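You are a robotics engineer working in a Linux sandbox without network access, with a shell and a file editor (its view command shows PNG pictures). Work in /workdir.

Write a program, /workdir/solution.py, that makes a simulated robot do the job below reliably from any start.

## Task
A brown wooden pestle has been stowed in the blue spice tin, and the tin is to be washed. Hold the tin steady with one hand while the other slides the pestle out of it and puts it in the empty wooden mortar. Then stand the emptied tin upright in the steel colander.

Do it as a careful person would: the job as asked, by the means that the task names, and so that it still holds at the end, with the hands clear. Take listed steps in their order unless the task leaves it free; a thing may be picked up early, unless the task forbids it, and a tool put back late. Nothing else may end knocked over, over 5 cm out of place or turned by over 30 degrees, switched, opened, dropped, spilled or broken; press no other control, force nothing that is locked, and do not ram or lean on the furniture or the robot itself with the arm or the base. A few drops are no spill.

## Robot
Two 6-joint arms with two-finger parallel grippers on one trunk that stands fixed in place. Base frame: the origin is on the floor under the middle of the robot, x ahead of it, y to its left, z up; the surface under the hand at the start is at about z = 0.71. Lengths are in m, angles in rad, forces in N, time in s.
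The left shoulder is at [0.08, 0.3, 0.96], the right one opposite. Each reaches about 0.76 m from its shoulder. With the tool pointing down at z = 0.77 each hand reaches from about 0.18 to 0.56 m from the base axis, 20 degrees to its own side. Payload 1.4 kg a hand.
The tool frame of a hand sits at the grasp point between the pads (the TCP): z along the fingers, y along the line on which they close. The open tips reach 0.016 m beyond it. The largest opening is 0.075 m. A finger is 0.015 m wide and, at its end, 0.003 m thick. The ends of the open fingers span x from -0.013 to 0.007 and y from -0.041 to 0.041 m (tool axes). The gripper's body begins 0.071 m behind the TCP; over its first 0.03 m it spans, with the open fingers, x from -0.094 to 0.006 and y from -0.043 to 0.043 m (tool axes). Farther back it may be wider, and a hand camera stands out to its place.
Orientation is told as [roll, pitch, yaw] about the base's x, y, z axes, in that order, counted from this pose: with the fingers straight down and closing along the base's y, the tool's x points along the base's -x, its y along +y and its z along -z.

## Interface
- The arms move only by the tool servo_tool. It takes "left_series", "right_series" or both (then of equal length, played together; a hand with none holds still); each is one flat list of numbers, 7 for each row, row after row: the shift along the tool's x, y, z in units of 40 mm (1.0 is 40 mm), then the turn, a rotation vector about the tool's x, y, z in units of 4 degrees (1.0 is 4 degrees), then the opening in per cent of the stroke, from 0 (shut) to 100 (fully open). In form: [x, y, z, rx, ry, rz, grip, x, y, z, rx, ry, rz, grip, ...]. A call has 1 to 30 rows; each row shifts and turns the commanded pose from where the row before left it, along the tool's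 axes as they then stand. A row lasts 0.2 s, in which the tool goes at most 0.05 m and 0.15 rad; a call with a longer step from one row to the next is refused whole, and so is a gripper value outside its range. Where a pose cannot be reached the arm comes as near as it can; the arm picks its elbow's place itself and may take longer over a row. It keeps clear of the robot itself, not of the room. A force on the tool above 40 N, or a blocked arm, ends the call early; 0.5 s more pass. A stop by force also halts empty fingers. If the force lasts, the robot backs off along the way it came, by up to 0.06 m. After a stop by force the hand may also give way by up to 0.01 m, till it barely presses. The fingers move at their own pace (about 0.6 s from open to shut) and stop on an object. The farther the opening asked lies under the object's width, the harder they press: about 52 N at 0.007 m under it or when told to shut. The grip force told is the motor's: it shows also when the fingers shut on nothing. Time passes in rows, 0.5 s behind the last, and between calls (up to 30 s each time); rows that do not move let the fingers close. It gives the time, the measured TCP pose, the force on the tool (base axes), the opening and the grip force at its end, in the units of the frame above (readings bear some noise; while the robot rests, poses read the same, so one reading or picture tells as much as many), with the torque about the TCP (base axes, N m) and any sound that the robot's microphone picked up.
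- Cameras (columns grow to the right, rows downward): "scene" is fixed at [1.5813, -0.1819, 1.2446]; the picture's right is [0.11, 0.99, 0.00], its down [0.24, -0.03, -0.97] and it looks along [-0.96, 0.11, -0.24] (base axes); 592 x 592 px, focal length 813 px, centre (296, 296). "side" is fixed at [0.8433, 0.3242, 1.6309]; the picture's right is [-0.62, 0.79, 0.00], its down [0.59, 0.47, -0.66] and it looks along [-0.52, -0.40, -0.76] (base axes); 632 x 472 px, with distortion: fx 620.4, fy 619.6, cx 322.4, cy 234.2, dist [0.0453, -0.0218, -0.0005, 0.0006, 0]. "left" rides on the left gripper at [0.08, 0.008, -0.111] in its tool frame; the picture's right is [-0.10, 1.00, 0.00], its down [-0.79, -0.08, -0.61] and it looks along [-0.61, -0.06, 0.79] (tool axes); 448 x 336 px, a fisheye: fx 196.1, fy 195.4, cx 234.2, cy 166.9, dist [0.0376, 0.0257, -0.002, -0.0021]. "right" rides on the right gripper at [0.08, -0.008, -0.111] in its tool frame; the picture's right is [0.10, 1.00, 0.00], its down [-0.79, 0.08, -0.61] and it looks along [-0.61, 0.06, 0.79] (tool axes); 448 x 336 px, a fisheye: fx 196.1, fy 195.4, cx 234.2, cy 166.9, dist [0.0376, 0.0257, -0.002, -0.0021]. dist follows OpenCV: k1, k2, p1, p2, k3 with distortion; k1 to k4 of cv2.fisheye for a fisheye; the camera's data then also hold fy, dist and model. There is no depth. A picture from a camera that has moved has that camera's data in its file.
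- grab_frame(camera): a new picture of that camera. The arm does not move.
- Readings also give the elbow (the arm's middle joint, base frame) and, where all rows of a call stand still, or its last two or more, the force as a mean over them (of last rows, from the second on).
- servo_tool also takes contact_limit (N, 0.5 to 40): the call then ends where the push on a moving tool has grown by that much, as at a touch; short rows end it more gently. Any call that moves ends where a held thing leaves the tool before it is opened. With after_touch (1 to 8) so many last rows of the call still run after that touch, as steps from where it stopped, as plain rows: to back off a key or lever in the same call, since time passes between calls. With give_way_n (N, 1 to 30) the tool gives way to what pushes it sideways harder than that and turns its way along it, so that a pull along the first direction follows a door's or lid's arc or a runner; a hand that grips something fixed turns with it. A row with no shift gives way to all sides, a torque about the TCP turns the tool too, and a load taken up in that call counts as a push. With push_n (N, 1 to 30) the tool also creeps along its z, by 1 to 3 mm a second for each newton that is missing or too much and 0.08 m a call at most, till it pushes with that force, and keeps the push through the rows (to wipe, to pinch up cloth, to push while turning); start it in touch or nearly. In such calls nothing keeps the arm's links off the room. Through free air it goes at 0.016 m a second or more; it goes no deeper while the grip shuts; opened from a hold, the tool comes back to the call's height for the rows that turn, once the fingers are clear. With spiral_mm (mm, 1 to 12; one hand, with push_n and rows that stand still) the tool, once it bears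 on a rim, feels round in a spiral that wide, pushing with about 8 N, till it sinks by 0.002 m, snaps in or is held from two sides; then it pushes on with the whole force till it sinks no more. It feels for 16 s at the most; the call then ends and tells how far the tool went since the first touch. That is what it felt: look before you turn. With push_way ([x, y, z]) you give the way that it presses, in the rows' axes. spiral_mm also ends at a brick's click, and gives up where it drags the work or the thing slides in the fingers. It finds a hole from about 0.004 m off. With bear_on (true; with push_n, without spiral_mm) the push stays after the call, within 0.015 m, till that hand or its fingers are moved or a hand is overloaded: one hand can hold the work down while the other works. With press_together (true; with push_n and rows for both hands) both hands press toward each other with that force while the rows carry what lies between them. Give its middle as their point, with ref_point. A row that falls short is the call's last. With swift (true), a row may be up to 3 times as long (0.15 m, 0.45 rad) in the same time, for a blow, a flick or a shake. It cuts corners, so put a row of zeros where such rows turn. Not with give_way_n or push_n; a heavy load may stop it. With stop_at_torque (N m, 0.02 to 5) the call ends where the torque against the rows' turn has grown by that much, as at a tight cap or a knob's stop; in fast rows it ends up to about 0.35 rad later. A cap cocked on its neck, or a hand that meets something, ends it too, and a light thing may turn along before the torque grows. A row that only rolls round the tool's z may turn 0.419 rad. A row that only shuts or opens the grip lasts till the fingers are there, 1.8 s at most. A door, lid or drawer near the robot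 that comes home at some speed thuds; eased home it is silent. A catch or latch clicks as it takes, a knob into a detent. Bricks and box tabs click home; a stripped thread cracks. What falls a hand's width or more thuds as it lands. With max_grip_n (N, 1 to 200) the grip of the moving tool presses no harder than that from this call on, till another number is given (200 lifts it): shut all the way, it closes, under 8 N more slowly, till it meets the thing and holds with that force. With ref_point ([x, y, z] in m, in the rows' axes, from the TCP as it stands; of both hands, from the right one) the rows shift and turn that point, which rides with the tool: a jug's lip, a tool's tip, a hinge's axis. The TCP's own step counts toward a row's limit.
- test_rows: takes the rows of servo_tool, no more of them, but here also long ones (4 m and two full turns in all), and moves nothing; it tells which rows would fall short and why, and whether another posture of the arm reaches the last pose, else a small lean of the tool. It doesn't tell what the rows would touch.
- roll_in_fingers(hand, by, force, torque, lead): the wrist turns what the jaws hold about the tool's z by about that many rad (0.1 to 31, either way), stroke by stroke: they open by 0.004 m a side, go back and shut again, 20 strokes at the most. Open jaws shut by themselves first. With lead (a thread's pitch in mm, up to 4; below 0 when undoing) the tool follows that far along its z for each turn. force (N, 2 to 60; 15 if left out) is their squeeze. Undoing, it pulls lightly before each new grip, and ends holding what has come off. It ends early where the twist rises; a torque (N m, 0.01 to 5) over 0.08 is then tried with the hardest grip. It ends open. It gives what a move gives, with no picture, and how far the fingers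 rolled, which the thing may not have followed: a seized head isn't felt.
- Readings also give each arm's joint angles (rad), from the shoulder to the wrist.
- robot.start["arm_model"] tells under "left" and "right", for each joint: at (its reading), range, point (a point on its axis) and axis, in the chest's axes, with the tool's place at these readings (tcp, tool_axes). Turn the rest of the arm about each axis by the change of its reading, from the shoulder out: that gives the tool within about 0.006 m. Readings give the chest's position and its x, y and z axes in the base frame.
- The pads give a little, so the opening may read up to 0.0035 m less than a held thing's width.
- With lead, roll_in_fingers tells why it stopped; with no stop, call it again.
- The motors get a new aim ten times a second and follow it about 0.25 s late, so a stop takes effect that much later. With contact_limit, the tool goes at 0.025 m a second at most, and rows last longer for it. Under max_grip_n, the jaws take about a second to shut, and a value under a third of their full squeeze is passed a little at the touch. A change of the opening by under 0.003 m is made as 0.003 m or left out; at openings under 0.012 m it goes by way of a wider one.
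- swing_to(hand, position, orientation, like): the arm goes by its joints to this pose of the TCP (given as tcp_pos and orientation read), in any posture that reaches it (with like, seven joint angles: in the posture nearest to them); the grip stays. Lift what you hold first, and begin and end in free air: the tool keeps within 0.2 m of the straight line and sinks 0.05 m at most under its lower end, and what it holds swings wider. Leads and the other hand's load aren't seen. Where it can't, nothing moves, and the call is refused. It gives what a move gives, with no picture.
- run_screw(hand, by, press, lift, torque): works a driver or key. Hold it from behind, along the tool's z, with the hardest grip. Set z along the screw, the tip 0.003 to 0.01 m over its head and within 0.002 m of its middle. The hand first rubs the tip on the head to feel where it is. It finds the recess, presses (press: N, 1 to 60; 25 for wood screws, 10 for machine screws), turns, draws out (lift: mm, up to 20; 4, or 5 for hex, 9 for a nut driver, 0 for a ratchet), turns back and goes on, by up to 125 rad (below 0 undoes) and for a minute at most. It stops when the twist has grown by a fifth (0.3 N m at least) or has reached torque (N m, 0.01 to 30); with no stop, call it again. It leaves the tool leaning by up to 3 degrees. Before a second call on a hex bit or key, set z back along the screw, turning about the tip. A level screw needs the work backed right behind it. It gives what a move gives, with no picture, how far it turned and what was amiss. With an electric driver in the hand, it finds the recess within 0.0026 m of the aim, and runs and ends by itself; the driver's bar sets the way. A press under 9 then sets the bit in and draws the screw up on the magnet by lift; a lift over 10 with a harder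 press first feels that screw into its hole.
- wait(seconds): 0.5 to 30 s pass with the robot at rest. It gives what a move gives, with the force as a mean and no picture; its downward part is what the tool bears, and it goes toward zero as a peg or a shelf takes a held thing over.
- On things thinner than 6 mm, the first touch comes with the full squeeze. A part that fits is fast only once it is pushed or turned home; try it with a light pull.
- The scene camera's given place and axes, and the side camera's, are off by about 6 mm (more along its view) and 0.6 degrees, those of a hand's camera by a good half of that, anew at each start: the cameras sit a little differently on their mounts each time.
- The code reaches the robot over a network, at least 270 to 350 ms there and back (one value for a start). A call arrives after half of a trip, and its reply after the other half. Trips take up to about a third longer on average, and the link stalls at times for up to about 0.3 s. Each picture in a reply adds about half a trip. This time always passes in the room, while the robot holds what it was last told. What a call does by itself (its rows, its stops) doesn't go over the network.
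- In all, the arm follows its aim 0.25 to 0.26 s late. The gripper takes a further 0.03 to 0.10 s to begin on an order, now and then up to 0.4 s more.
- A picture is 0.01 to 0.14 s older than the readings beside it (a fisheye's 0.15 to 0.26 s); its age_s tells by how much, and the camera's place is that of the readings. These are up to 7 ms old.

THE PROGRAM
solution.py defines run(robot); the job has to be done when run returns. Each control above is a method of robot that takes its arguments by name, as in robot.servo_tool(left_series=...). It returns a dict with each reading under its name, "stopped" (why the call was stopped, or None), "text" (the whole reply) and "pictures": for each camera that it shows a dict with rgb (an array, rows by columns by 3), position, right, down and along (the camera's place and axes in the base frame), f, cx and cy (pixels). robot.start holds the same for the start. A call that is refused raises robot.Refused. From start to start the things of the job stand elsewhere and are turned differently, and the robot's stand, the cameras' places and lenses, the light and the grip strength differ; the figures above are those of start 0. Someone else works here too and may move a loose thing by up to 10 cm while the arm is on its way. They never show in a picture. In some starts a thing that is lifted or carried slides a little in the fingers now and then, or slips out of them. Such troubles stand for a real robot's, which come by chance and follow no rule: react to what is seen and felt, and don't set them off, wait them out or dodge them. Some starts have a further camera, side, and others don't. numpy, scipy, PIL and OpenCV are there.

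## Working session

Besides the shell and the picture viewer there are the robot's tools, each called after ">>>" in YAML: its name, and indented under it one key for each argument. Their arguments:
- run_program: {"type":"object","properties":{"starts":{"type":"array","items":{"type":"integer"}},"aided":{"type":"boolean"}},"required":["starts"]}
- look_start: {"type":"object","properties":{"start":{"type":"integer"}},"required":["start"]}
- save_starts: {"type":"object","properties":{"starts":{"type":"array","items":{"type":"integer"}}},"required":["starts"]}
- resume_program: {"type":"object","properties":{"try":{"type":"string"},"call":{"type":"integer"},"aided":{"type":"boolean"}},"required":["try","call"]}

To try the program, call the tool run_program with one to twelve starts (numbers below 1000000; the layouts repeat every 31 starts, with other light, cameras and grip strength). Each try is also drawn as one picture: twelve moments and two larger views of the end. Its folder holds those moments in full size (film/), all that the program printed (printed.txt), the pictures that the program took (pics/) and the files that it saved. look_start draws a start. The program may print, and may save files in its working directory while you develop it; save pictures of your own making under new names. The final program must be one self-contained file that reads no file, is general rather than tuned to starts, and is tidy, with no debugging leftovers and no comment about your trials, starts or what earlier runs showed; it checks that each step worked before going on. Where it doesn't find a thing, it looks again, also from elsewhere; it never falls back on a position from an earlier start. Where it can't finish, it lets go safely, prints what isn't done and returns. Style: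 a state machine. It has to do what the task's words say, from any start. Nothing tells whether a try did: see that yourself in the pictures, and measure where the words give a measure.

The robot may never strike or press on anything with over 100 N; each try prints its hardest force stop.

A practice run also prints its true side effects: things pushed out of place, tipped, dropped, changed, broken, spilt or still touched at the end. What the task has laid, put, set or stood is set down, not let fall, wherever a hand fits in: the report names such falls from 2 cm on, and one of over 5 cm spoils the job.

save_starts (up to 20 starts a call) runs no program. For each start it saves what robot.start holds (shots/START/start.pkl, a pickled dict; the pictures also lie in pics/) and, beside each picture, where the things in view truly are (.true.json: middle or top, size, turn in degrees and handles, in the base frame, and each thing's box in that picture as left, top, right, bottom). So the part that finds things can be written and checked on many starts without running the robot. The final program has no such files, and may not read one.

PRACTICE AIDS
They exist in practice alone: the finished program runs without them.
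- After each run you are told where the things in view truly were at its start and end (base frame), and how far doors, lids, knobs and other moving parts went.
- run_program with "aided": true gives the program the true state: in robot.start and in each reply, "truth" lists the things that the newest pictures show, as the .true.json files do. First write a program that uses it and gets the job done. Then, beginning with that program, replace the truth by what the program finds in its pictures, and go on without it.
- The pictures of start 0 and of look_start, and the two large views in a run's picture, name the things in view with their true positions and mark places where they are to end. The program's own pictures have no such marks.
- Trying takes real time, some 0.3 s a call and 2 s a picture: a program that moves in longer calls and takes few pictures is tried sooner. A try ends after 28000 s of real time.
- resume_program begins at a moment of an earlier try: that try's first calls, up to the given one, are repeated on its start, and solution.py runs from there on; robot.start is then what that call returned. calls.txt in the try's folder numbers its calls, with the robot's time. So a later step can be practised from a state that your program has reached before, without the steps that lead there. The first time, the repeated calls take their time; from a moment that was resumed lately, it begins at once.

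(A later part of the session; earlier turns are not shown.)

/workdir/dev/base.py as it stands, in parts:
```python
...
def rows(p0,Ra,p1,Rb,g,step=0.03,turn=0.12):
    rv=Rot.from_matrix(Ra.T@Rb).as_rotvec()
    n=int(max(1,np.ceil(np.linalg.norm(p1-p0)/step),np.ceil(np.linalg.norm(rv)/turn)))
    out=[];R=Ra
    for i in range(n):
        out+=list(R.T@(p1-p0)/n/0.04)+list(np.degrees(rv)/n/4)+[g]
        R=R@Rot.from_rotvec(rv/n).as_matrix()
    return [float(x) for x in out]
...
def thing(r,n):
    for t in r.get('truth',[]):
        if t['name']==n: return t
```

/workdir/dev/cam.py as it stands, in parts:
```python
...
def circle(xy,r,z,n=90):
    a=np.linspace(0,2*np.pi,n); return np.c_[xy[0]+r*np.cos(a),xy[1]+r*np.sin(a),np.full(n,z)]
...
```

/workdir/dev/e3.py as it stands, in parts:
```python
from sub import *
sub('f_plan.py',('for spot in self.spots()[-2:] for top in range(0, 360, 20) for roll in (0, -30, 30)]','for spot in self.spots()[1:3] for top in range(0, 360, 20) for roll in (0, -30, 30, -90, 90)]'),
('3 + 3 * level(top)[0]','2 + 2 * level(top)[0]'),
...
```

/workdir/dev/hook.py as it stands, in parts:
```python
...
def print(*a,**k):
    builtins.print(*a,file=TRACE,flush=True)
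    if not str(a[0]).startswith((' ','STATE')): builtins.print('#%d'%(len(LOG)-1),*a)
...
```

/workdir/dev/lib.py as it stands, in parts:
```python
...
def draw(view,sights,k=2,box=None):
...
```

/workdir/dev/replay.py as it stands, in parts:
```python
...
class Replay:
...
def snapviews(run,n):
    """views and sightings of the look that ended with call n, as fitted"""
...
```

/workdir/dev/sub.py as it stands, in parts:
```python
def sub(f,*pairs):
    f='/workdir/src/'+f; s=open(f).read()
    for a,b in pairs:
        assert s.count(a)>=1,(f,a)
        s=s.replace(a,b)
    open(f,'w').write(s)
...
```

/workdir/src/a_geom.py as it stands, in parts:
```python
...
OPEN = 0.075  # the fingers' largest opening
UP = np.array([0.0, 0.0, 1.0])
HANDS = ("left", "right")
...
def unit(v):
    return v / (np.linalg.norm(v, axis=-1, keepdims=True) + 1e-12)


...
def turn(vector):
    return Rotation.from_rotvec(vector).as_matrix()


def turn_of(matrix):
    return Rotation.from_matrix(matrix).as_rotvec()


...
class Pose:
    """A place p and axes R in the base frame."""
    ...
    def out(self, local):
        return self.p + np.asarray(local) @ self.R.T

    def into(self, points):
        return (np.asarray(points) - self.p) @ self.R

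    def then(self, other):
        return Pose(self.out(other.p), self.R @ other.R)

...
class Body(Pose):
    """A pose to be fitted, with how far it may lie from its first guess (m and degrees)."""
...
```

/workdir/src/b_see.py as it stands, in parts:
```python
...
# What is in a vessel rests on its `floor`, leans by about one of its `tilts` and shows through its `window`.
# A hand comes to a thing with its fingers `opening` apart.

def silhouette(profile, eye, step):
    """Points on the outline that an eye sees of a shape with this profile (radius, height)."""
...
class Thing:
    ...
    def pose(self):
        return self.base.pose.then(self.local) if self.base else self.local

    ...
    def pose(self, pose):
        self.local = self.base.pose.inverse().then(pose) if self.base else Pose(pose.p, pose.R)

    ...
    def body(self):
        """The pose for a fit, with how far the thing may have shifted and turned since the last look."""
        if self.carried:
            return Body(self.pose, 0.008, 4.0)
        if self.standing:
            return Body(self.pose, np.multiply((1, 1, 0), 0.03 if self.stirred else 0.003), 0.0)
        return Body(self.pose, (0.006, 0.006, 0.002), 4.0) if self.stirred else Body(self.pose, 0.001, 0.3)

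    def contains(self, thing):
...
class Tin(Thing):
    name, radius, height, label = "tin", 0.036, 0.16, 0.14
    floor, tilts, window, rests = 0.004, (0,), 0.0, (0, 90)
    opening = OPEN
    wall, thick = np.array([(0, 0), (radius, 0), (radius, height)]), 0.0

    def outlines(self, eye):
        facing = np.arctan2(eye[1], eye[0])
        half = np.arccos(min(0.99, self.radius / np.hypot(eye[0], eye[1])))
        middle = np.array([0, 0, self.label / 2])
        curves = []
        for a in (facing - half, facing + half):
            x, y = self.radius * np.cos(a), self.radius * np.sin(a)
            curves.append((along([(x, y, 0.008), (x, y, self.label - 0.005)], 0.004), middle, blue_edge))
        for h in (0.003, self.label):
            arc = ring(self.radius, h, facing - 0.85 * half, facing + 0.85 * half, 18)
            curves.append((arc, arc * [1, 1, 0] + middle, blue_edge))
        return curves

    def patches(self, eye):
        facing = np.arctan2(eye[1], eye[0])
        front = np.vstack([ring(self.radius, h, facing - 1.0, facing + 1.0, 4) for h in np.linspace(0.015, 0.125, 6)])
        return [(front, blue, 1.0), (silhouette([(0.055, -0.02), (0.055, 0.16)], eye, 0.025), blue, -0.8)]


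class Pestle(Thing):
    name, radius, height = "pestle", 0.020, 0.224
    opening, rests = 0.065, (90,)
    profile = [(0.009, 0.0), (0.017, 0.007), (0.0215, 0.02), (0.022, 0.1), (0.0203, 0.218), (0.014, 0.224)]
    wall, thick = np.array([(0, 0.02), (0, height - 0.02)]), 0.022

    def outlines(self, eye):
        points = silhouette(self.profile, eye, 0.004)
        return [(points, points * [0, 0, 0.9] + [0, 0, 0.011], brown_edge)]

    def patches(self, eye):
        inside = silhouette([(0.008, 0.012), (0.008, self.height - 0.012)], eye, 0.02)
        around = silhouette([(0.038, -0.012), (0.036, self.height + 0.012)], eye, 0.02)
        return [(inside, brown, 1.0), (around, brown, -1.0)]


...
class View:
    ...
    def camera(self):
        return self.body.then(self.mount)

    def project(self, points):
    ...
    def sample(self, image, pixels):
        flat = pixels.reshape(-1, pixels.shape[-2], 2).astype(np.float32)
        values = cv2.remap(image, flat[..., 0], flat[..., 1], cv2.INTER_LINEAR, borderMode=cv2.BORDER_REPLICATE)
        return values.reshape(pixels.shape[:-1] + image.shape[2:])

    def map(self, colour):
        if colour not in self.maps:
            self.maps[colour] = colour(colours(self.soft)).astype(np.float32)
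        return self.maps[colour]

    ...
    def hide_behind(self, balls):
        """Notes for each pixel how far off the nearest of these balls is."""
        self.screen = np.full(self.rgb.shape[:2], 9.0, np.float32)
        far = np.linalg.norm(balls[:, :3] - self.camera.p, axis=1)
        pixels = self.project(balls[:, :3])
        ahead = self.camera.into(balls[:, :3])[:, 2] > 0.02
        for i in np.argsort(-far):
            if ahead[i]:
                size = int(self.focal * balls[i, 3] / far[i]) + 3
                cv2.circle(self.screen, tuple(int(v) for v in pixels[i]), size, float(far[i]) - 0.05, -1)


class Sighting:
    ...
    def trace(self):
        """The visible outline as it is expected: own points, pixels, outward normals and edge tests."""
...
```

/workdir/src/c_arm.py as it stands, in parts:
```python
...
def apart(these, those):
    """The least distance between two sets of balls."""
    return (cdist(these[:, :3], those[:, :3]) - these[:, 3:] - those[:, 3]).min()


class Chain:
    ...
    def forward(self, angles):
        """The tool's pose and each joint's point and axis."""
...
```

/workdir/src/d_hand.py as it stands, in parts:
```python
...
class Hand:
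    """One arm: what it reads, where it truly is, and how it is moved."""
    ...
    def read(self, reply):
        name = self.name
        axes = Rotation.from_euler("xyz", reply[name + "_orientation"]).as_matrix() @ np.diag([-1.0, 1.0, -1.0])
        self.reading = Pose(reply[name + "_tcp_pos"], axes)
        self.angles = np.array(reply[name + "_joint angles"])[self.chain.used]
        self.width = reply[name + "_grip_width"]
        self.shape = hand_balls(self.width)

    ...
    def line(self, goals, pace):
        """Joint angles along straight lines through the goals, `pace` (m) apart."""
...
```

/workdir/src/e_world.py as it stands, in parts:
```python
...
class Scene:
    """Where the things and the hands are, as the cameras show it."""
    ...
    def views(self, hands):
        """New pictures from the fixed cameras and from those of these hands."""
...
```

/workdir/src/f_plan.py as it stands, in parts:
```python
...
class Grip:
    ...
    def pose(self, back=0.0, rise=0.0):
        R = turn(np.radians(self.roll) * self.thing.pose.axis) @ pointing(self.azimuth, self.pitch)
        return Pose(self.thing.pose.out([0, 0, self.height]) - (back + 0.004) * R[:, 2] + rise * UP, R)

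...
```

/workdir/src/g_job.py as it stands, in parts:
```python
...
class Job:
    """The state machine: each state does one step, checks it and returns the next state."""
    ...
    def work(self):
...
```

View /workdir/dev/m1.png

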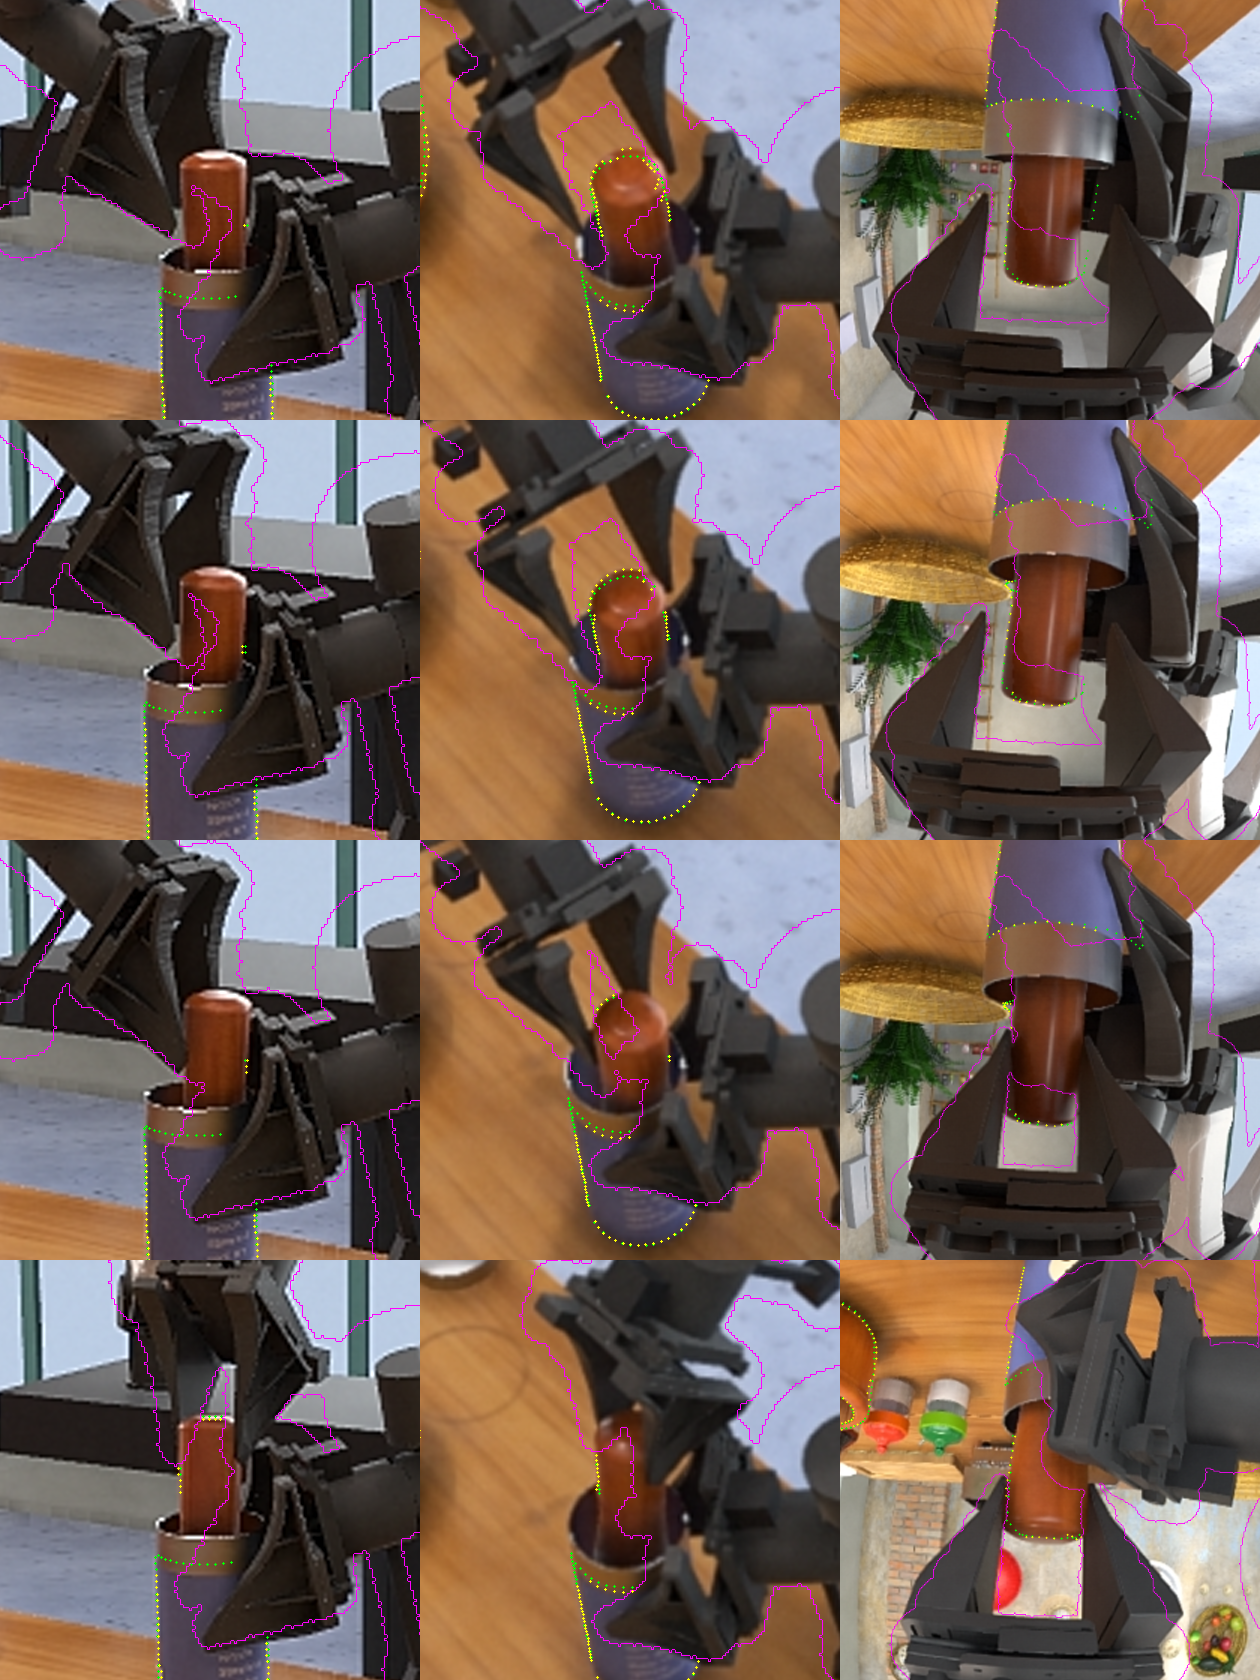

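```bash
cd /workdir/dev; cat > jo.py <<'E'
# how well do constant joint offsets explain the seen hand errors?
from replay import *
from scipy.optimize import least_squares
np.set_printoptions(linewidth=200,suppress=True,precision=1)
def data(run,h):
    d=glob.glob('/workdir/runs/%s/'%run)[0]; L=pickle.load(open(d+'log.pkl','rb')); S=pickle.load(open(d+'snap.pkl','rb'))
    class R: start=L[0][2]
    H=Hand(R,h); out={}
    for s in S:
        if h not in s['cams'] or s['n'] in out: continue
        for j in range(s['n']-1,-1,-1):
            if h+'_tcp_pos' in L[j][2] and L[j][2][h+'_tcp_pos'] is not None: break
        H.read(L[j][2]); out[s['n']]=(H.angles,H.reading,Pose(*s['after']['bodies'][h]))
    return H,out
def resid(H,D,x):
    r=[]
    for q,rd,seen in D.values():
        a=H.chain.forward(q)[0]; b=H.chain.forward(q+x[:6])[0]
        m=Pose(rd.p+b.p-a.p,b.R@a.R.T@rd.R).then(Pose(x[6:9],turn(x[9:12])))
        r.append(np.r_[1000*m.into(seen.p),np.degrees(turn_of(m.R.T@seen.R))])
    return np.array(r)
if __name__=='__main__':
  for run in sys.argv[1:]:
    for h in HANDS:
        H,D=data(run,h)
        f=lambda x: np.r_[(resid(H,D,x)/[3,3,3,.5,.5,.5]).ravel(),x[:6]/0.03,x[6:9]/0.003,x[9:]/0.008]
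        x=least_squares(f,np.zeros(12),loss='soft_l1').x; r=resid(H,D,x); r0=resid(H,D,0*x)
        print(run,h[0],'d',np.degrees(x[:6]),'mount',1000*x[6:9],'rms0',np.sqrt((r0**2).mean(0)),'rms',np.sqrt((r**2).mean(0)))
        if len(sys.argv)==2:
            for n,e in zip(D,r): print('   ',n-1,e)
E
python jo.py 018_start211; python jo.py 018_start203 018_start204 016_start5 016_start7 016_start19 016_start107 016_start104
```

```text
018_start211 l d [-0.6 -1.1  2.1 -3.5 -1.1 -2.1] mount [ 1.8 -0.8  2. ] rms0 [6.9 2.  4.3 0.8 1.9 2.6] rms [3.5 1.3 2.8 0.5 0.6 0.3]
    4 [-2.2 -0.9  0.4  0.5 -0.3  0.3]
    10 [-3.8 -1.  10.   0.3  0.4  0.4]
    14 [-5.1  0.5  2.3 -0.   1.4 -0.1]
    18 [-3.1  1.8  0.3 -0.3  1.3  0. ]
    22 [-2.2  2.2 -0.4 -0.1  1.4  0.1]
    26 [-1.6  1.8 -0.6  0.3  0.6  0.2]
    30 [-1.6  2.1 -0.8  0.2  0.3  0.2]
    55 [-0.9  1.7 -0.7  0.2  0.2  0.3]
    84 [-0.3  1.3 -0.6  0.   0.1  0.1]
    138 [ 0.4  0.8 -1.3  0.2 -0.4  0.3]
    145 [ 4.2 -0.9 -0.2 -0.5 -0.4 -0. ]
    149 [ 4.7 -0.1 -0.3 -0.6 -0.3 -0.1]
    153 [ 3.8 -0.2  0.  -0.6 -0.1  0.2]
    157 [ 4.3 -1.1  0.1 -0.6  0.1  0.1]
    161 [ 4.6 -1.3  0.3 -0.8 -0.2 -0. ]
    165 [ 5.  -1.6 -0.3 -0.8 -0.3  0.2]
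    170 [ 1.9 -1.2  0.6  0.3 -0.2 -0.4]
    174 [ 2.1 -0.7  0.4  0.3 -0.4 -0.3]
    178 [ 0.7 -2.5  1.2  0.3 -0.4 -0.4]
    182 [-0.1 -0.7  1.7  0.3 -0.2 -0.4]
    190 [-8.  -0.2 -7.   0.8  1.  -0.9]
018_start211 r d [ 0.6  3.9 -1.8  2.   0.4  1.2] mount [-10.8  -9.1   3.6] rms0 [12.7  6.2 18.3  2.1  2.1  2.7] rms [5.3 7.5 4.5 0.6 1.3 0.6]
    4 [  0.   12.2 -16.6   0.4   0.8   1. ]
    35 [ 1.8 -1.5  1.5 -0.8 -0.4 -0.5]
    39 [ 0.6 -0.6  5.6 -0.9 -0.3 -0.4]
    43 [-2.  -2.7  2.9 -0.6 -0.8 -0.5]
    47 [-5.4 -4.5  0.1 -0.6 -0.8 -0.6]
    55 [-0.2 17.4  5.2  0.8  2.6  0.3]
    60 [ 7.3 -2.   0.2 -0.3 -0.   0.1]
    64 [ 2.8 -1.1  0.9 -0.5  0.3  0.1]
    68 [ 0.8 -3.  -1.1 -0.5  0.  -0. ]
    72 [-2.4 -3.9 -3.4 -0.3 -0.6 -0.3]
    76 [-2.3 -3.8 -4.  -0.2 -0.5 -0.3]
    84 [-2.3 16.   6.3  0.5  2.6  0.2]
    89 [-5.8 -3.8  1.3  0.8  0.2 -0.2]
    93 [-6.5 -1.7 -0.2  0.8  0.1 -0.3]
    97 [-7.2 -1.  -1.5  0.7  0.  -0.2]
    101 [-8.2 -0.  -3.5  0.7  0.1 -0.1]
    105 [-8.  -0.1 -3.4  0.8  0.2 -0.1]
    109 [ 1.6 -5.3  1.9  0.4  0.2 -0.4]
    113 [ 1.2 -7.5  2.2 -0.   0.4 -0.4]
    117 [ 3.3  4.9 -1.1 -0.8 -2.3  1.5]
    121 [ 8.9  3.9 -0.9 -1.  -1.9  1.5]
    125 [10.5  4.2 -1.8 -0.5 -1.8  1.3]
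    129 [10.7  1.6 -1.8  0.4 -1.8  0.4]
    138 [-1.3 15.5  3.7  1.   2.5  0.4]
    190 [ 1.1 14.6  5.9  0.8  2.1  0.5]
018_start203 l d [ 0.6 -0.6  1.3 -1.8 -0.2  0. ] mount [ 0.3  0.4 -1.8] rms0 [3.8 4.7 5.3 0.8 1.7 0.5] rms [3.7 2.  2.5 0.6 1.6 0.6]
018_start203 r d [-0.9  0.1  0.8 -1.4 -3.2  0.2] mount [ 1.1 -1.7  7.6] rms0 [ 4.7  3.6 10.3  2.6  1.4  0.9] rms [3.5 2.  3.6 0.5 0.7 0.7]
018_start204 l d [ 0.6 -2.6  4.6 -4.9  1.1  4. ] mount [ 1.1  0.9 -3.9] rms0 [7.2 7.  8.7 1.  2.  3.3] rms [2.9 2.1 2.8 0.4 0.8 0.4]
018_start204 r d [ 1.1  1.4 -2.2  2.1  0.9  0.1] mount [ 2.8 -1.   0. ] rms0 [7.2 2.6 8.2 1.2 2.3 1.2] rms [3.6 2.7 6.9 0.5 0.6 1.1]
016_start5 l d [-0.1  1.1 -1.3  2.8  0.1  2. ] mount [-6.8 -1.6  6.4] rms0 [7.5 1.9 9.7 1.2 3.2 1.5] rms [4.5 1.4 3.5 0.6 1.3 0.6]
016_start5 r d [ 0.9  1.9 -1.2  1.2  4.  -7.2] mount [-6.4  3.7 -6.3] rms0 [5.7 6.5 5.9 2.8 3.  7.8] rms [2.4 4.1 4.3 2.5 1.9 1.2]
016_start7 l d [-0.6  0.8 -0.1  0.7 -0.4 -0.3] mount [-4.  -1.2 -1. ] rms0 [5.2 4.4 3.3 0.6 2.3 0.5] rms [2.2 1.3 2.8 0.4 1.  0.4]
016_start7 r d [-1.8  1.3  1.8  1.  -2.6 -5.2] mount [-9.3 10.1  5.2] rms0 [17.2  9.  15.7  1.8  3.9  5.4] rms [7.6 4.1 5.1 0.8 1.2 0.8]
016_start19 l d [-1.   1.7 -1.4  3.5 -1.1  0.4] mount [-3.3 -3.6  8. ] rms0 [10.3  4.6 14.1  1.   3.5  1.9] rms [3.  2.3 3.2 0.4 1.2 0.4]
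016_start19 r d [-0.4  1.2  0.4  0.7  1.4 -0.2] mount [-4.8 -0.7 -0.2] rms0 [8.9 7.5 6.9 0.8 2.4 1.4] rms [4.7 2.7 4.4 0.5 1.  0.7]
016_start107 l d [-0.8  2.  -1.4  2.1  1.7 -0.4] mount [-2.  -4.4  2.1] rms0 [11.   5.2  9.6  1.3  3.4  1.9] rms [2.9 3.  4.3 1.1 1.  0.5]
016_start107 r d [ 0.9 -2.2  4.8 -6.8  2.4 -2. ] mount [-4.6  8.2 -0.6] rms0 [7.6 6.4 9.7 2.2 3.7 4.8] rms [2.5 3.6 3.5 0.6 1.2 0.4]
016_start104 l d [-1.   0.1  1.9 -2.3 -2.5 -0.9] mount [ 0.3 -2.9 -1.9] rms0 [6.7 1.4 5.7 1.4 1.8 0.4] rms [3.4 1.5 3.1 0.9 0.9 0.3]
016_start104 r d [ 0.5  0.6  0.6 -0.5  1.8  2.7] mount [-4.5  2.  -0.9] rms0 [3.4 4.3 5.7 1.1 1.6 3.1] rms [1.4 3.6 3.2 1.3 0.5 0.7]
```

```bash
cd /workdir/dev; cat > rp3.py <<'E'
# replay; at the given calls draw the believed fingertips into all views
from replay import *
import lib
run=sys.argv[1]; hname=sys.argv[2]; calls=list(map(int,sys.argv[3:])); rows=[]
_fit=fit
def fit_(S):
    global LAST
    _fit(S); LAST=S
lib.fit=fit_
_r=Scene.refine
def refine(self,views):
    R=self.robot; _r(self,views); h=self.hands[HANDS.index(hname)]
    if hname in views: print(R.i,np.round(1000*h.error.p),np.round(np.degrees(turn_of(h.error.R)),1),[(s.shape.name[:3],round(s.support),s.count) for s in LAST if s.view is views[hname]], np.round(1000*h.pose.into(self.pestle.pose.out([0,0,.192]))))
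    if R.i in calls:
        calls.remove(R.i); ims=[]
        for c,v in views.items():
            if c in HANDS and c!=hname: continue
            w=60 if c!=hname else 140; k=4 if c!=hname else 2
            im=draw(v,LAST,k)
            for side in(-1,1):
                P=v.project(h.pose.out([[0.006,side*h.width/2,-0.03],[0.006,side*h.width/2,0.014],[-0.001,side*h.width/2,0.016],[-0.007,side*h.width/2,0.012],[-0.039,side*h.width/2,-0.024]]))
                cv2.polylines(im,[((P+.5)*k).astype(np.int32)],False,(255,255,0),1)
            p=v.project(h.pose.p).astype(int); x0,y0=max(0,p[0]-w)*k,max(0,p[1]-w)*k
            ims.append(cv2.resize(im[y0:y0+2*w*k,x0:x0+2*w*k],(480,480)))
        rows.append(np.hstack(ims))
Scene.refine=refine
Hand.follow0=Hand.follow
R=Replay(run); R.stop=max(calls)
# follow the logged calls whatever the program would send
import os
if os.environ.get('PRE'): exec(open(os.environ['PRE']).read())
try: Job(R).work()
except End: pass
cv2.imwrite('m1.png',np.vstack(rows))
E
python rp3.py 018_start211 right 35 47; cp m1.png m2.png
sed -i 's/float(far\[i\]) - 0.05, -1)/float(far[i] - balls[i, 3]) - 0.012, -1)/' ../src/b_see.py; python rp3.py 018_start211 right 35 47; python -c "
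import cv2,numpy as np
cv2.imwrite('m1.png',np.vstack([cv2.imread('m2.png'),cv2.imread('m1.png')]))"
```

```text
4 [ 7.  6. -2.] [-1.3  3.  -1.7] [('mor', 34, 37), ('col', 0, 0), ('tin', 49, 100), ('pes', 6, 6)] [-105.  353.  -34.]
4 [ 8.  7. -2.] [-1.3  3.  -1.7] [('mor', 33, 36), ('col', 0, 0), ('tin', 49, 100), ('pes', 6, 6)] [-105.  353.  -34.]
35 [  7.  13. -22.] [0.4 4.6 0.3] [('mor', 0, 0), ('col', 8, 18), ('tin', 17, 37), ('pes', 23, 37)] [21. -2. 54.]
39 [  6.  17. -23.] [0.4 4.7 0.3] [('mor', 0, 0), ('col', 0, 11), ('tin', 23, 39), ('pes', 21, 38)] [ 3. -3. 50.]
43 [  8.  15. -20.] [0.7 4.5 0.1] [('mor', 0, 0), ('col', 2, 7), ('tin', 16, 31), ('pes', 21, 29)] [ 5.  4. 33.]
47 [  8.  14. -17.] [0.6 4.2 0.1] [('mor', 0, 0), ('col', 0, 5), ('tin', 17, 34), ('pes', 13, 32)] [ 1. -0.  7.]
4 [ 7.  6. -2.] [-1.3  3.  -1.7] [('mor', 34, 37), ('col', 0, 0), ('tin', 49, 100), ('pes', 6, 6)] [-105.  353.  -34.]
4 [ 8.  7. -2.] [-1.3  3.  -1.7] [('mor', 33, 36), ('col', 0, 0), ('tin', 49, 100), ('pes', 6, 6)] [-105.  353.  -34.]
35 [  7.  13. -22.] [0.5 4.6 0.3] [('mor', 0, 0), ('col', 8, 18), ('tin', 18, 37), ('pes', 22, 37)] [21. -2. 54.]
39 [  6.  17. -23.] [0.4 4.7 0.4] [('mor', 0, 0), ('col', 0, 12), ('tin', 24, 40), ('pes', 21, 38)] [ 3. -3. 50.]
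43 [  8.  15. -20.] [0.7 4.5 0.1] [('mor', 0, 0), ('col', 2, 7), ('tin', 19, 36), ('pes', 20, 37)] [ 5.  4. 33.]
47 [  9.  14. -17.] [0.6 4.3 0.1] [('mor', 0, 0), ('col', 0, 5), ('tin', 20, 38), ('pes', 14, 37)] [ 1. -0.  6.]
```

View /workdir/dev/m1.png

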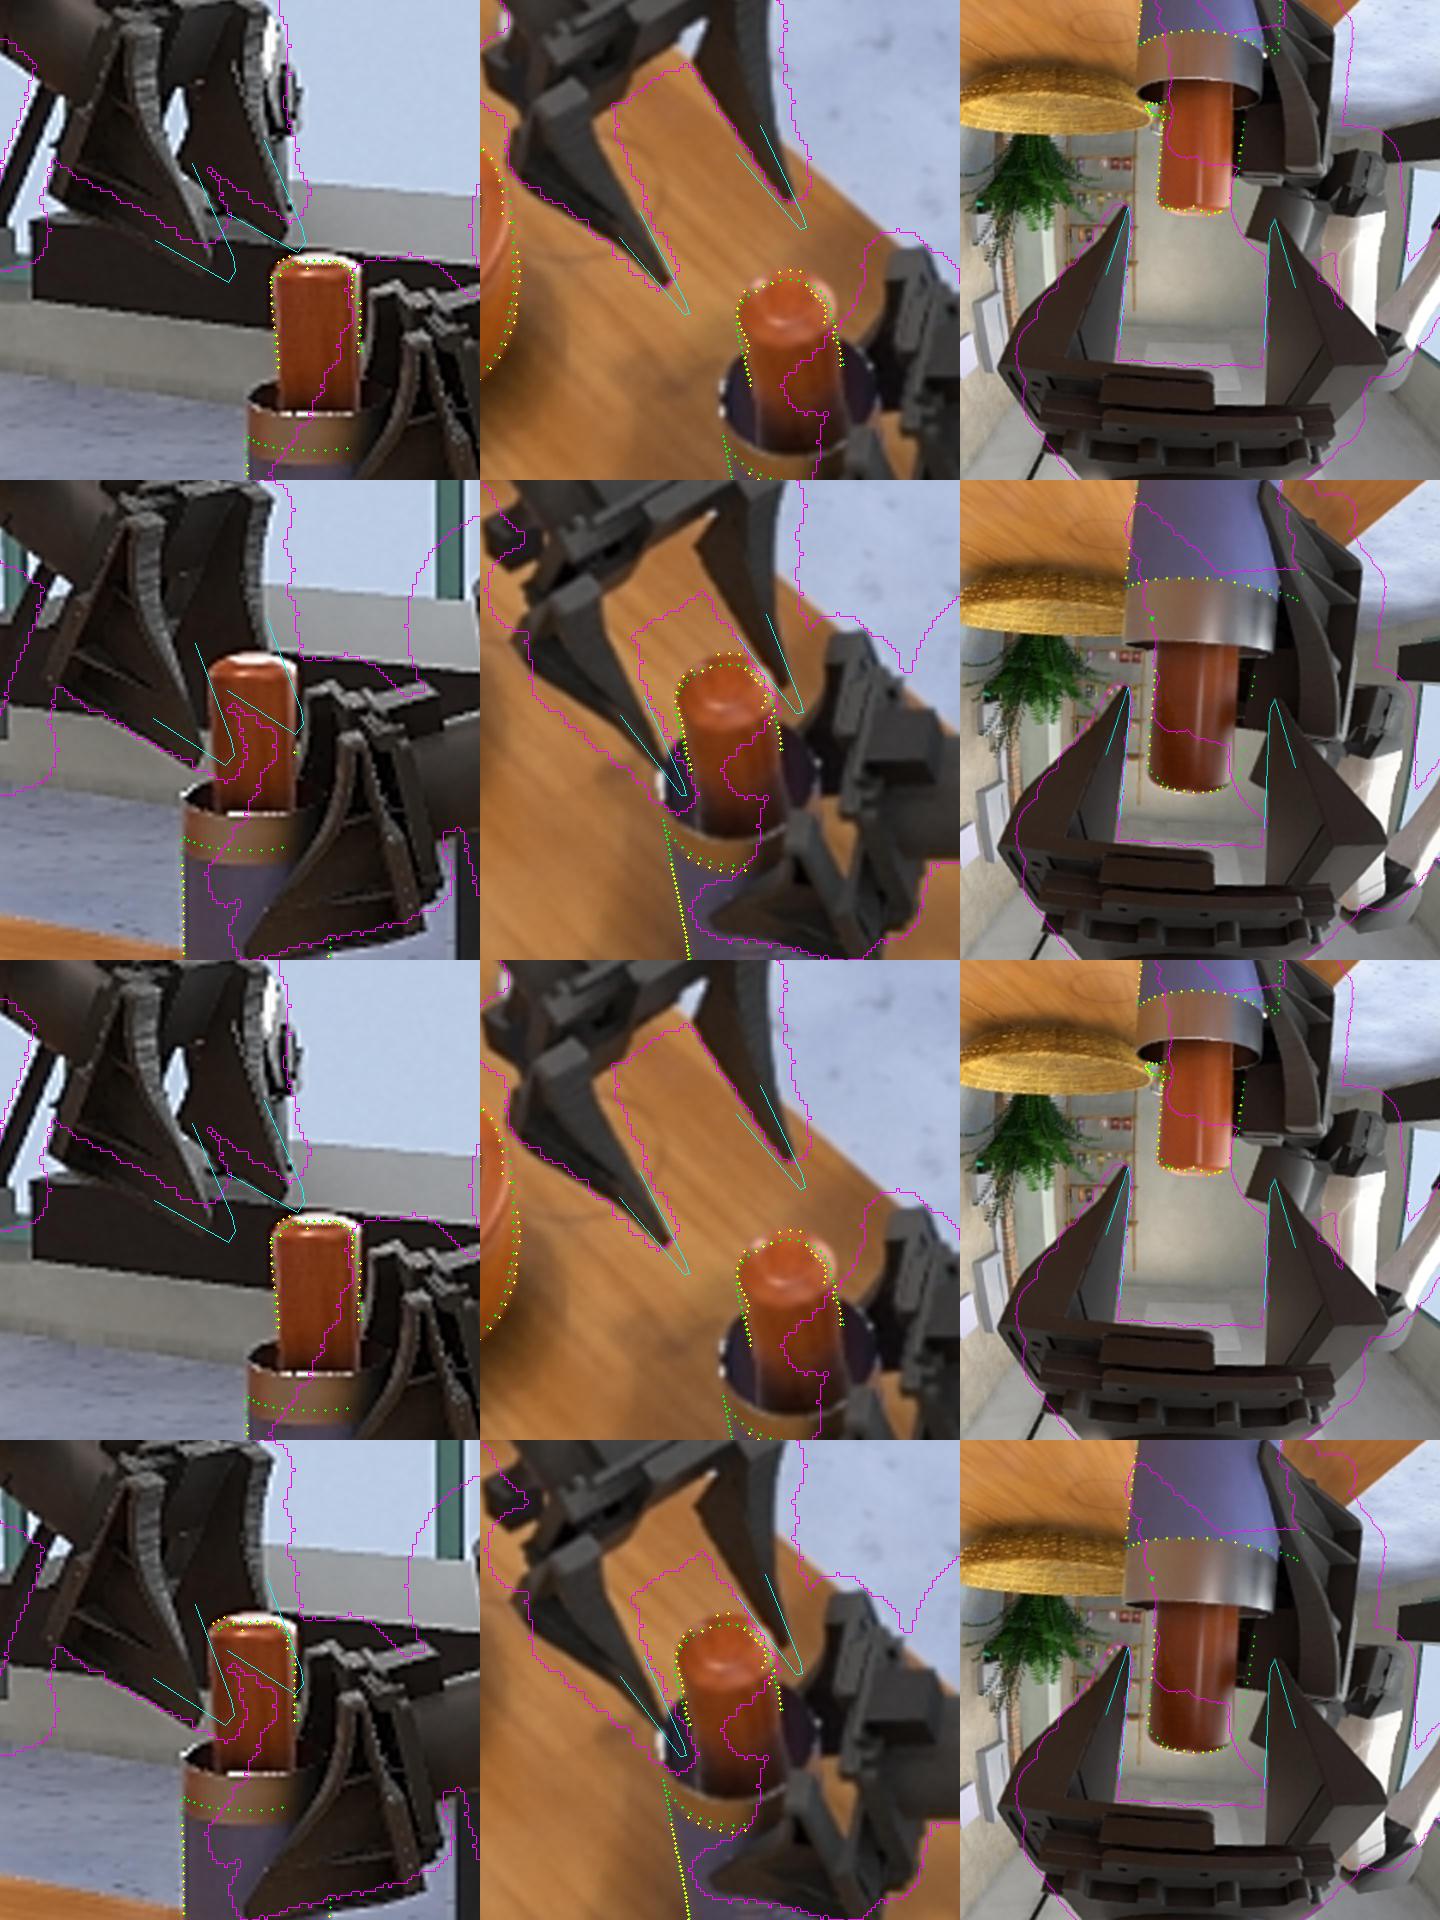

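```bash
cd /workdir/dev; sed -i 's/float(far\[i\] - balls\[i, 3\]) - 0.012, -1)/float(far[i]) - 0.05, -1)/' ../src/b_see.py; python - <<'E'
from replay import *
ims=[]
for run,n in (('018_start211',113),('018_start204',None),('018_start203',None),('016_start7',None)):
    if n is None:
        t=open('/workdir/runs/%s/trace.txt'%run).read(); n=int(t.split('STATE place_pestle #')[1].split()[0])
    V,T,S,L=snapviews(run,n); P=T['pestle'].pose
    for c in ('scene','side'):
        v=V[c]; ax=P.axis; e=unit(v.camera.p-P.p); ac=unit(np.cross(ax,e))
        hs=np.arange(0.25,-0.025,-0.0003); ws=np.arange(-0.03,0.03,0.0003)
        pts=P.p+hs[:,None,None]*ax+ws[None,:,None]*ac
        im=np.ascontiguousarray(v.sample(v.lens['rgb'].astype(np.float32),v.project(pts))[...,::-1]).astype(np.uint8)
        for h in np.arange(0,0.23,0.02):
            y=int((0.25-h)/0.0003); cv2.putText(im,'%d'%round(h*1000),(0,y+4),0,0.35,(255,255,255))
            for s in(-1,1): cv2.circle(im,(int((0.03+s*0.02)/0.0003),y),1,(0,255,0),-1)
        ims.append(im)
cv2.imwrite('m1.png',np.hstack(ims))
E
cat plan1.py
```

```text
from lib import *
class Fake:
    def __init__(s,d): s.start=d
    def grab_frame(s,camera): return s.start
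def park(h):
    h.angles=h.solve(h.park); h.reading=h.chain.forward(h.angles)[0]
def setto(h,g):
    h.angles=g.angles; h.reading=h.chain.forward(g.angles)[0]
if __name__=='__main__':
  for s in map(int,sys.argv[1:]):
    d,th=start(s); R=Fake(d); H=[Hand(R,n) for n in HANDS]; S=Scene(R,H); P=Planner(S); l,r=H; t=time.time(); miss=S.survey(); t1=time.time()
    out=[s,miss,[round(float(x.seen),2) for x in S.things]]
    try:
        park(r); g=P.hold(); t2=time.time()
        if g is None: raise Trouble('no hold')
        out+=['hold',g.azimuth,g.height,'%.2f'%g.cost]
        path=P.route(l,g.pose(0.05,0.13)); t3=time.time(); setto(l,g); l.shape=hand_balls(0.07)
        p=P.pull()
        if p is None: raise Trouble('no pull')
        out+=['pull',p.azimuth,p.pitch,round(0.224-p.height,3),round(1000*apart(l.balls(),p.balls))]
        m=P.in_mortar(p.tool); out+=['mortar',m and (m.azimuth,round(heading(m.R[:,2])),'%.2f'%m.cost)]
        S.pestle.put(m.pose(0,p.tool).then(p.tool.inverse()),S.mortar)
        c=P.carry(); out+=['carry',c and (c.azimuth,c.pitch,'%.2f'%c.cost),'t %.1f %.1f %.1f'%(t1-t,t2-t1,t3-t2)]
    except Trouble as e: out.append(e)
    print(*out,flush=True)
```

View /workdir/dev/m1.png

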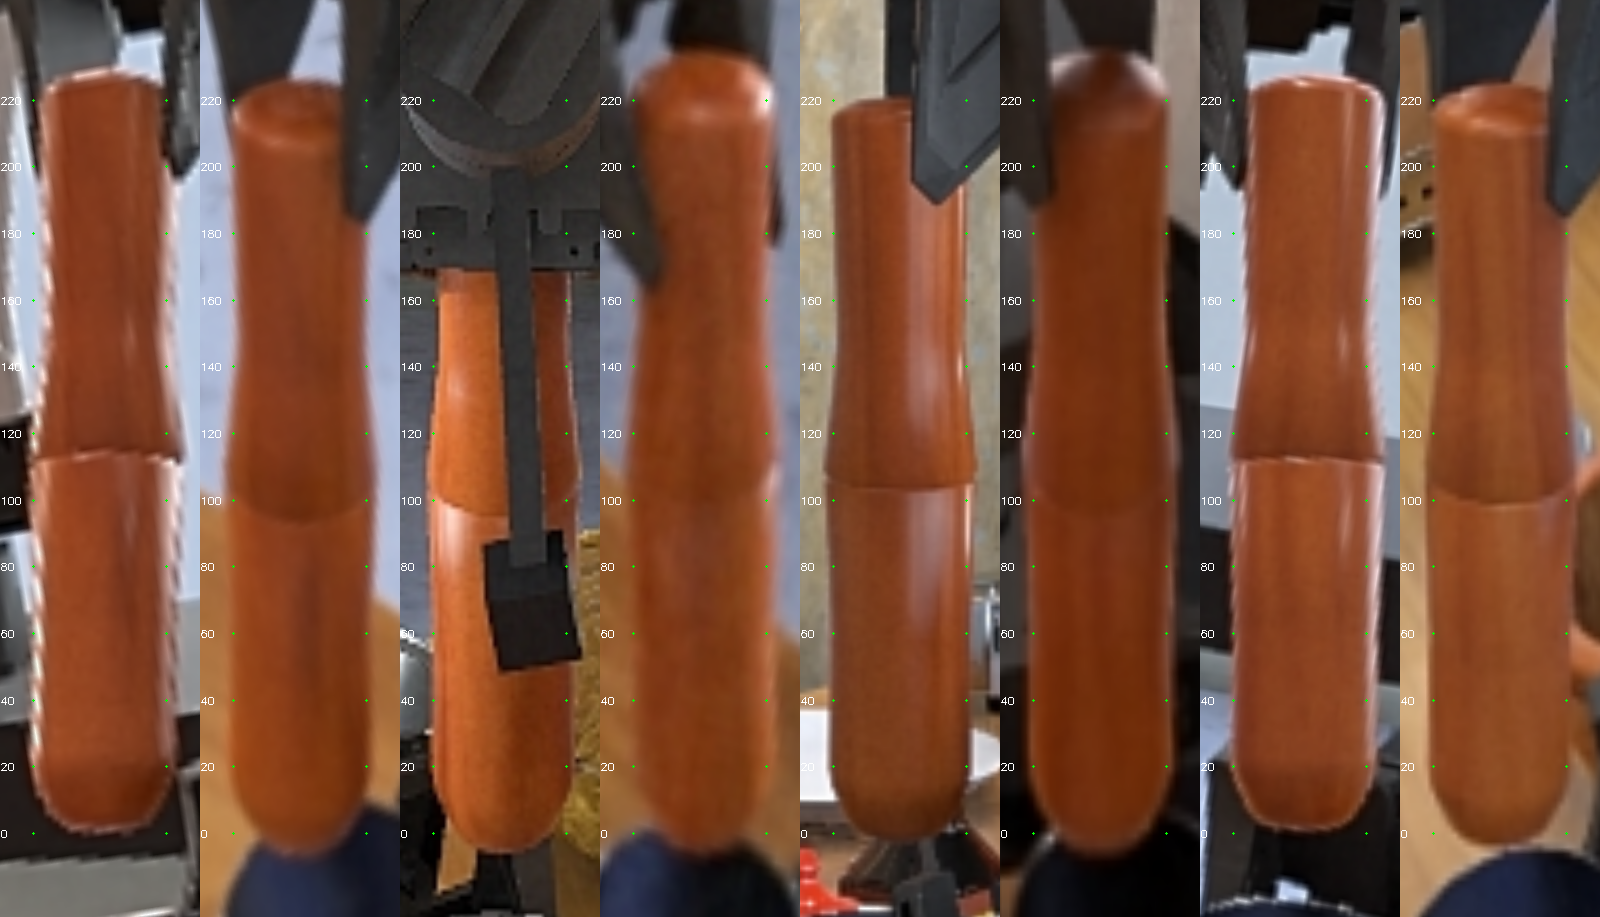

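```bash
cd /workdir/dev; (python plan1.py $(seq 0 15) > p1a.txt & python plan1.py $(seq 16 30) > p1b.txt; wait); cat p1a.txt p1b.txt > plan_before.txt
python - <<'E'
from sub import *
sub('b_see.py',
('''    profile = [(0.009, 0.0), (0.017, 0.007), (0.0215, 0.02), (0.022, 0.1), (0.0203, 0.218), (0.014, 0.224)]
''','''    profile = [(0.009, 0.0), (0.017, 0.007), (0.021, 0.02), (0.022, 0.108), (0.020, 0.219), (0.014, 0.224)]
    waist = (0.108, 0.15, 0.219), (1.0, 0.89, 1.0)  # heights, and the share of that profile's radius there
'''),
('''        points = silhouette(self.profile, eye, 0.004)
''','''        points = silhouette(self.profile, eye, 0.004)
        points[:, :2] *= np.interp(points[:, 2:], *self.waist)
'''),
('''        return Body(self.pose, (0.006, 0.006, 0.002), 4.0) if self.stirred else Body(self.pose, 0.001, 0.3)
''','''        shift, angle = (np.array([0.006, 0.006, 0.002]), 4.0) if self.stirred else (np.full(3, 0.001), 0.3)
        if self.base and self.pose.tilt < 12 and abs(self.local.p[2] - self.base.floor) < 0.02:
            on_floor = Pose([*self.local.p[:2], self.base.floor], self.local.R)
            return Body(self.base.pose.then(on_floor), shift * (1, 1, 0), angle)
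        return Body(self.pose, shift, angle)
'''),
('''# A hand comes to a thing with its fingers `opening` apart.
''','''# A hand comes to a thing with its fingers `opening` apart, and goes on till the TCP is `bite` beyond its middle line.
'''),
('''    opening = OPEN
''','''    opening, bite = OPEN, -0.004
'''),
('''    opening, rests = 0.065, (90,)
''','''    opening, bite, rests = 0.065, 0.005, (90,)
'''))
sub('f_plan.py',('''- (back + 0.004) * R[:, 2] + rise * UP, R)''','''+ (self.thing.bite - back) * R[:, 2] + rise * UP, R)'''))
E
python rp3.py 018_start211 right 35 47
(python plan1.py $(seq 0 15) > p1a.txt & python plan1.py $(seq 16 30) > p1b.txt; wait); cat p1a.txt p1b.txt > plan_after.txt; paste <(sed 's/.*hold/hold/; s/ t .*//' plan_before.txt) <(sed 's/ \[.*hold/ hold/; s/ t .*//' plan_after.txt) | sed "s/'//g; s/carry[^)]*)//" | column -t -s$'\t'
```

```text
4 [ 6.  8. -2.] [-1.3  2.9 -1.7] [('mor', 34, 37), ('col', 0, 0), ('tin', 49, 100), ('pes', 6, 6)] [-105.  352.  -39.]
4 [ 6.  8. -2.] [-1.3  2.9 -1.7] [('mor', 34, 37), ('col', 0, 0), ('tin', 50, 100), ('pes', 7, 7)] [-105.  352.  -39.]
hold_tin: the left hand was stopped: it did not get there
replay differs at 8 grab_frame servo_toolTraceback (most recent call last):
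  File "/workdir/dev/rp3.py", line 34, in <module>
    cv2.imwrite('m1.png',np.vstack(rows))
                         ~~~~~~~~~^^^^^^
    return _nx.concatenate(arrs, 0, dtype=dtype, casting=casting)
           ~~~~~~~~~~~~~~~^^^^^^^^^^^^^^^^^^^^^^^^^^^^^^^^^^^^^^^
ValueError: need at least one array to concatenate
bash: column: command not found
```

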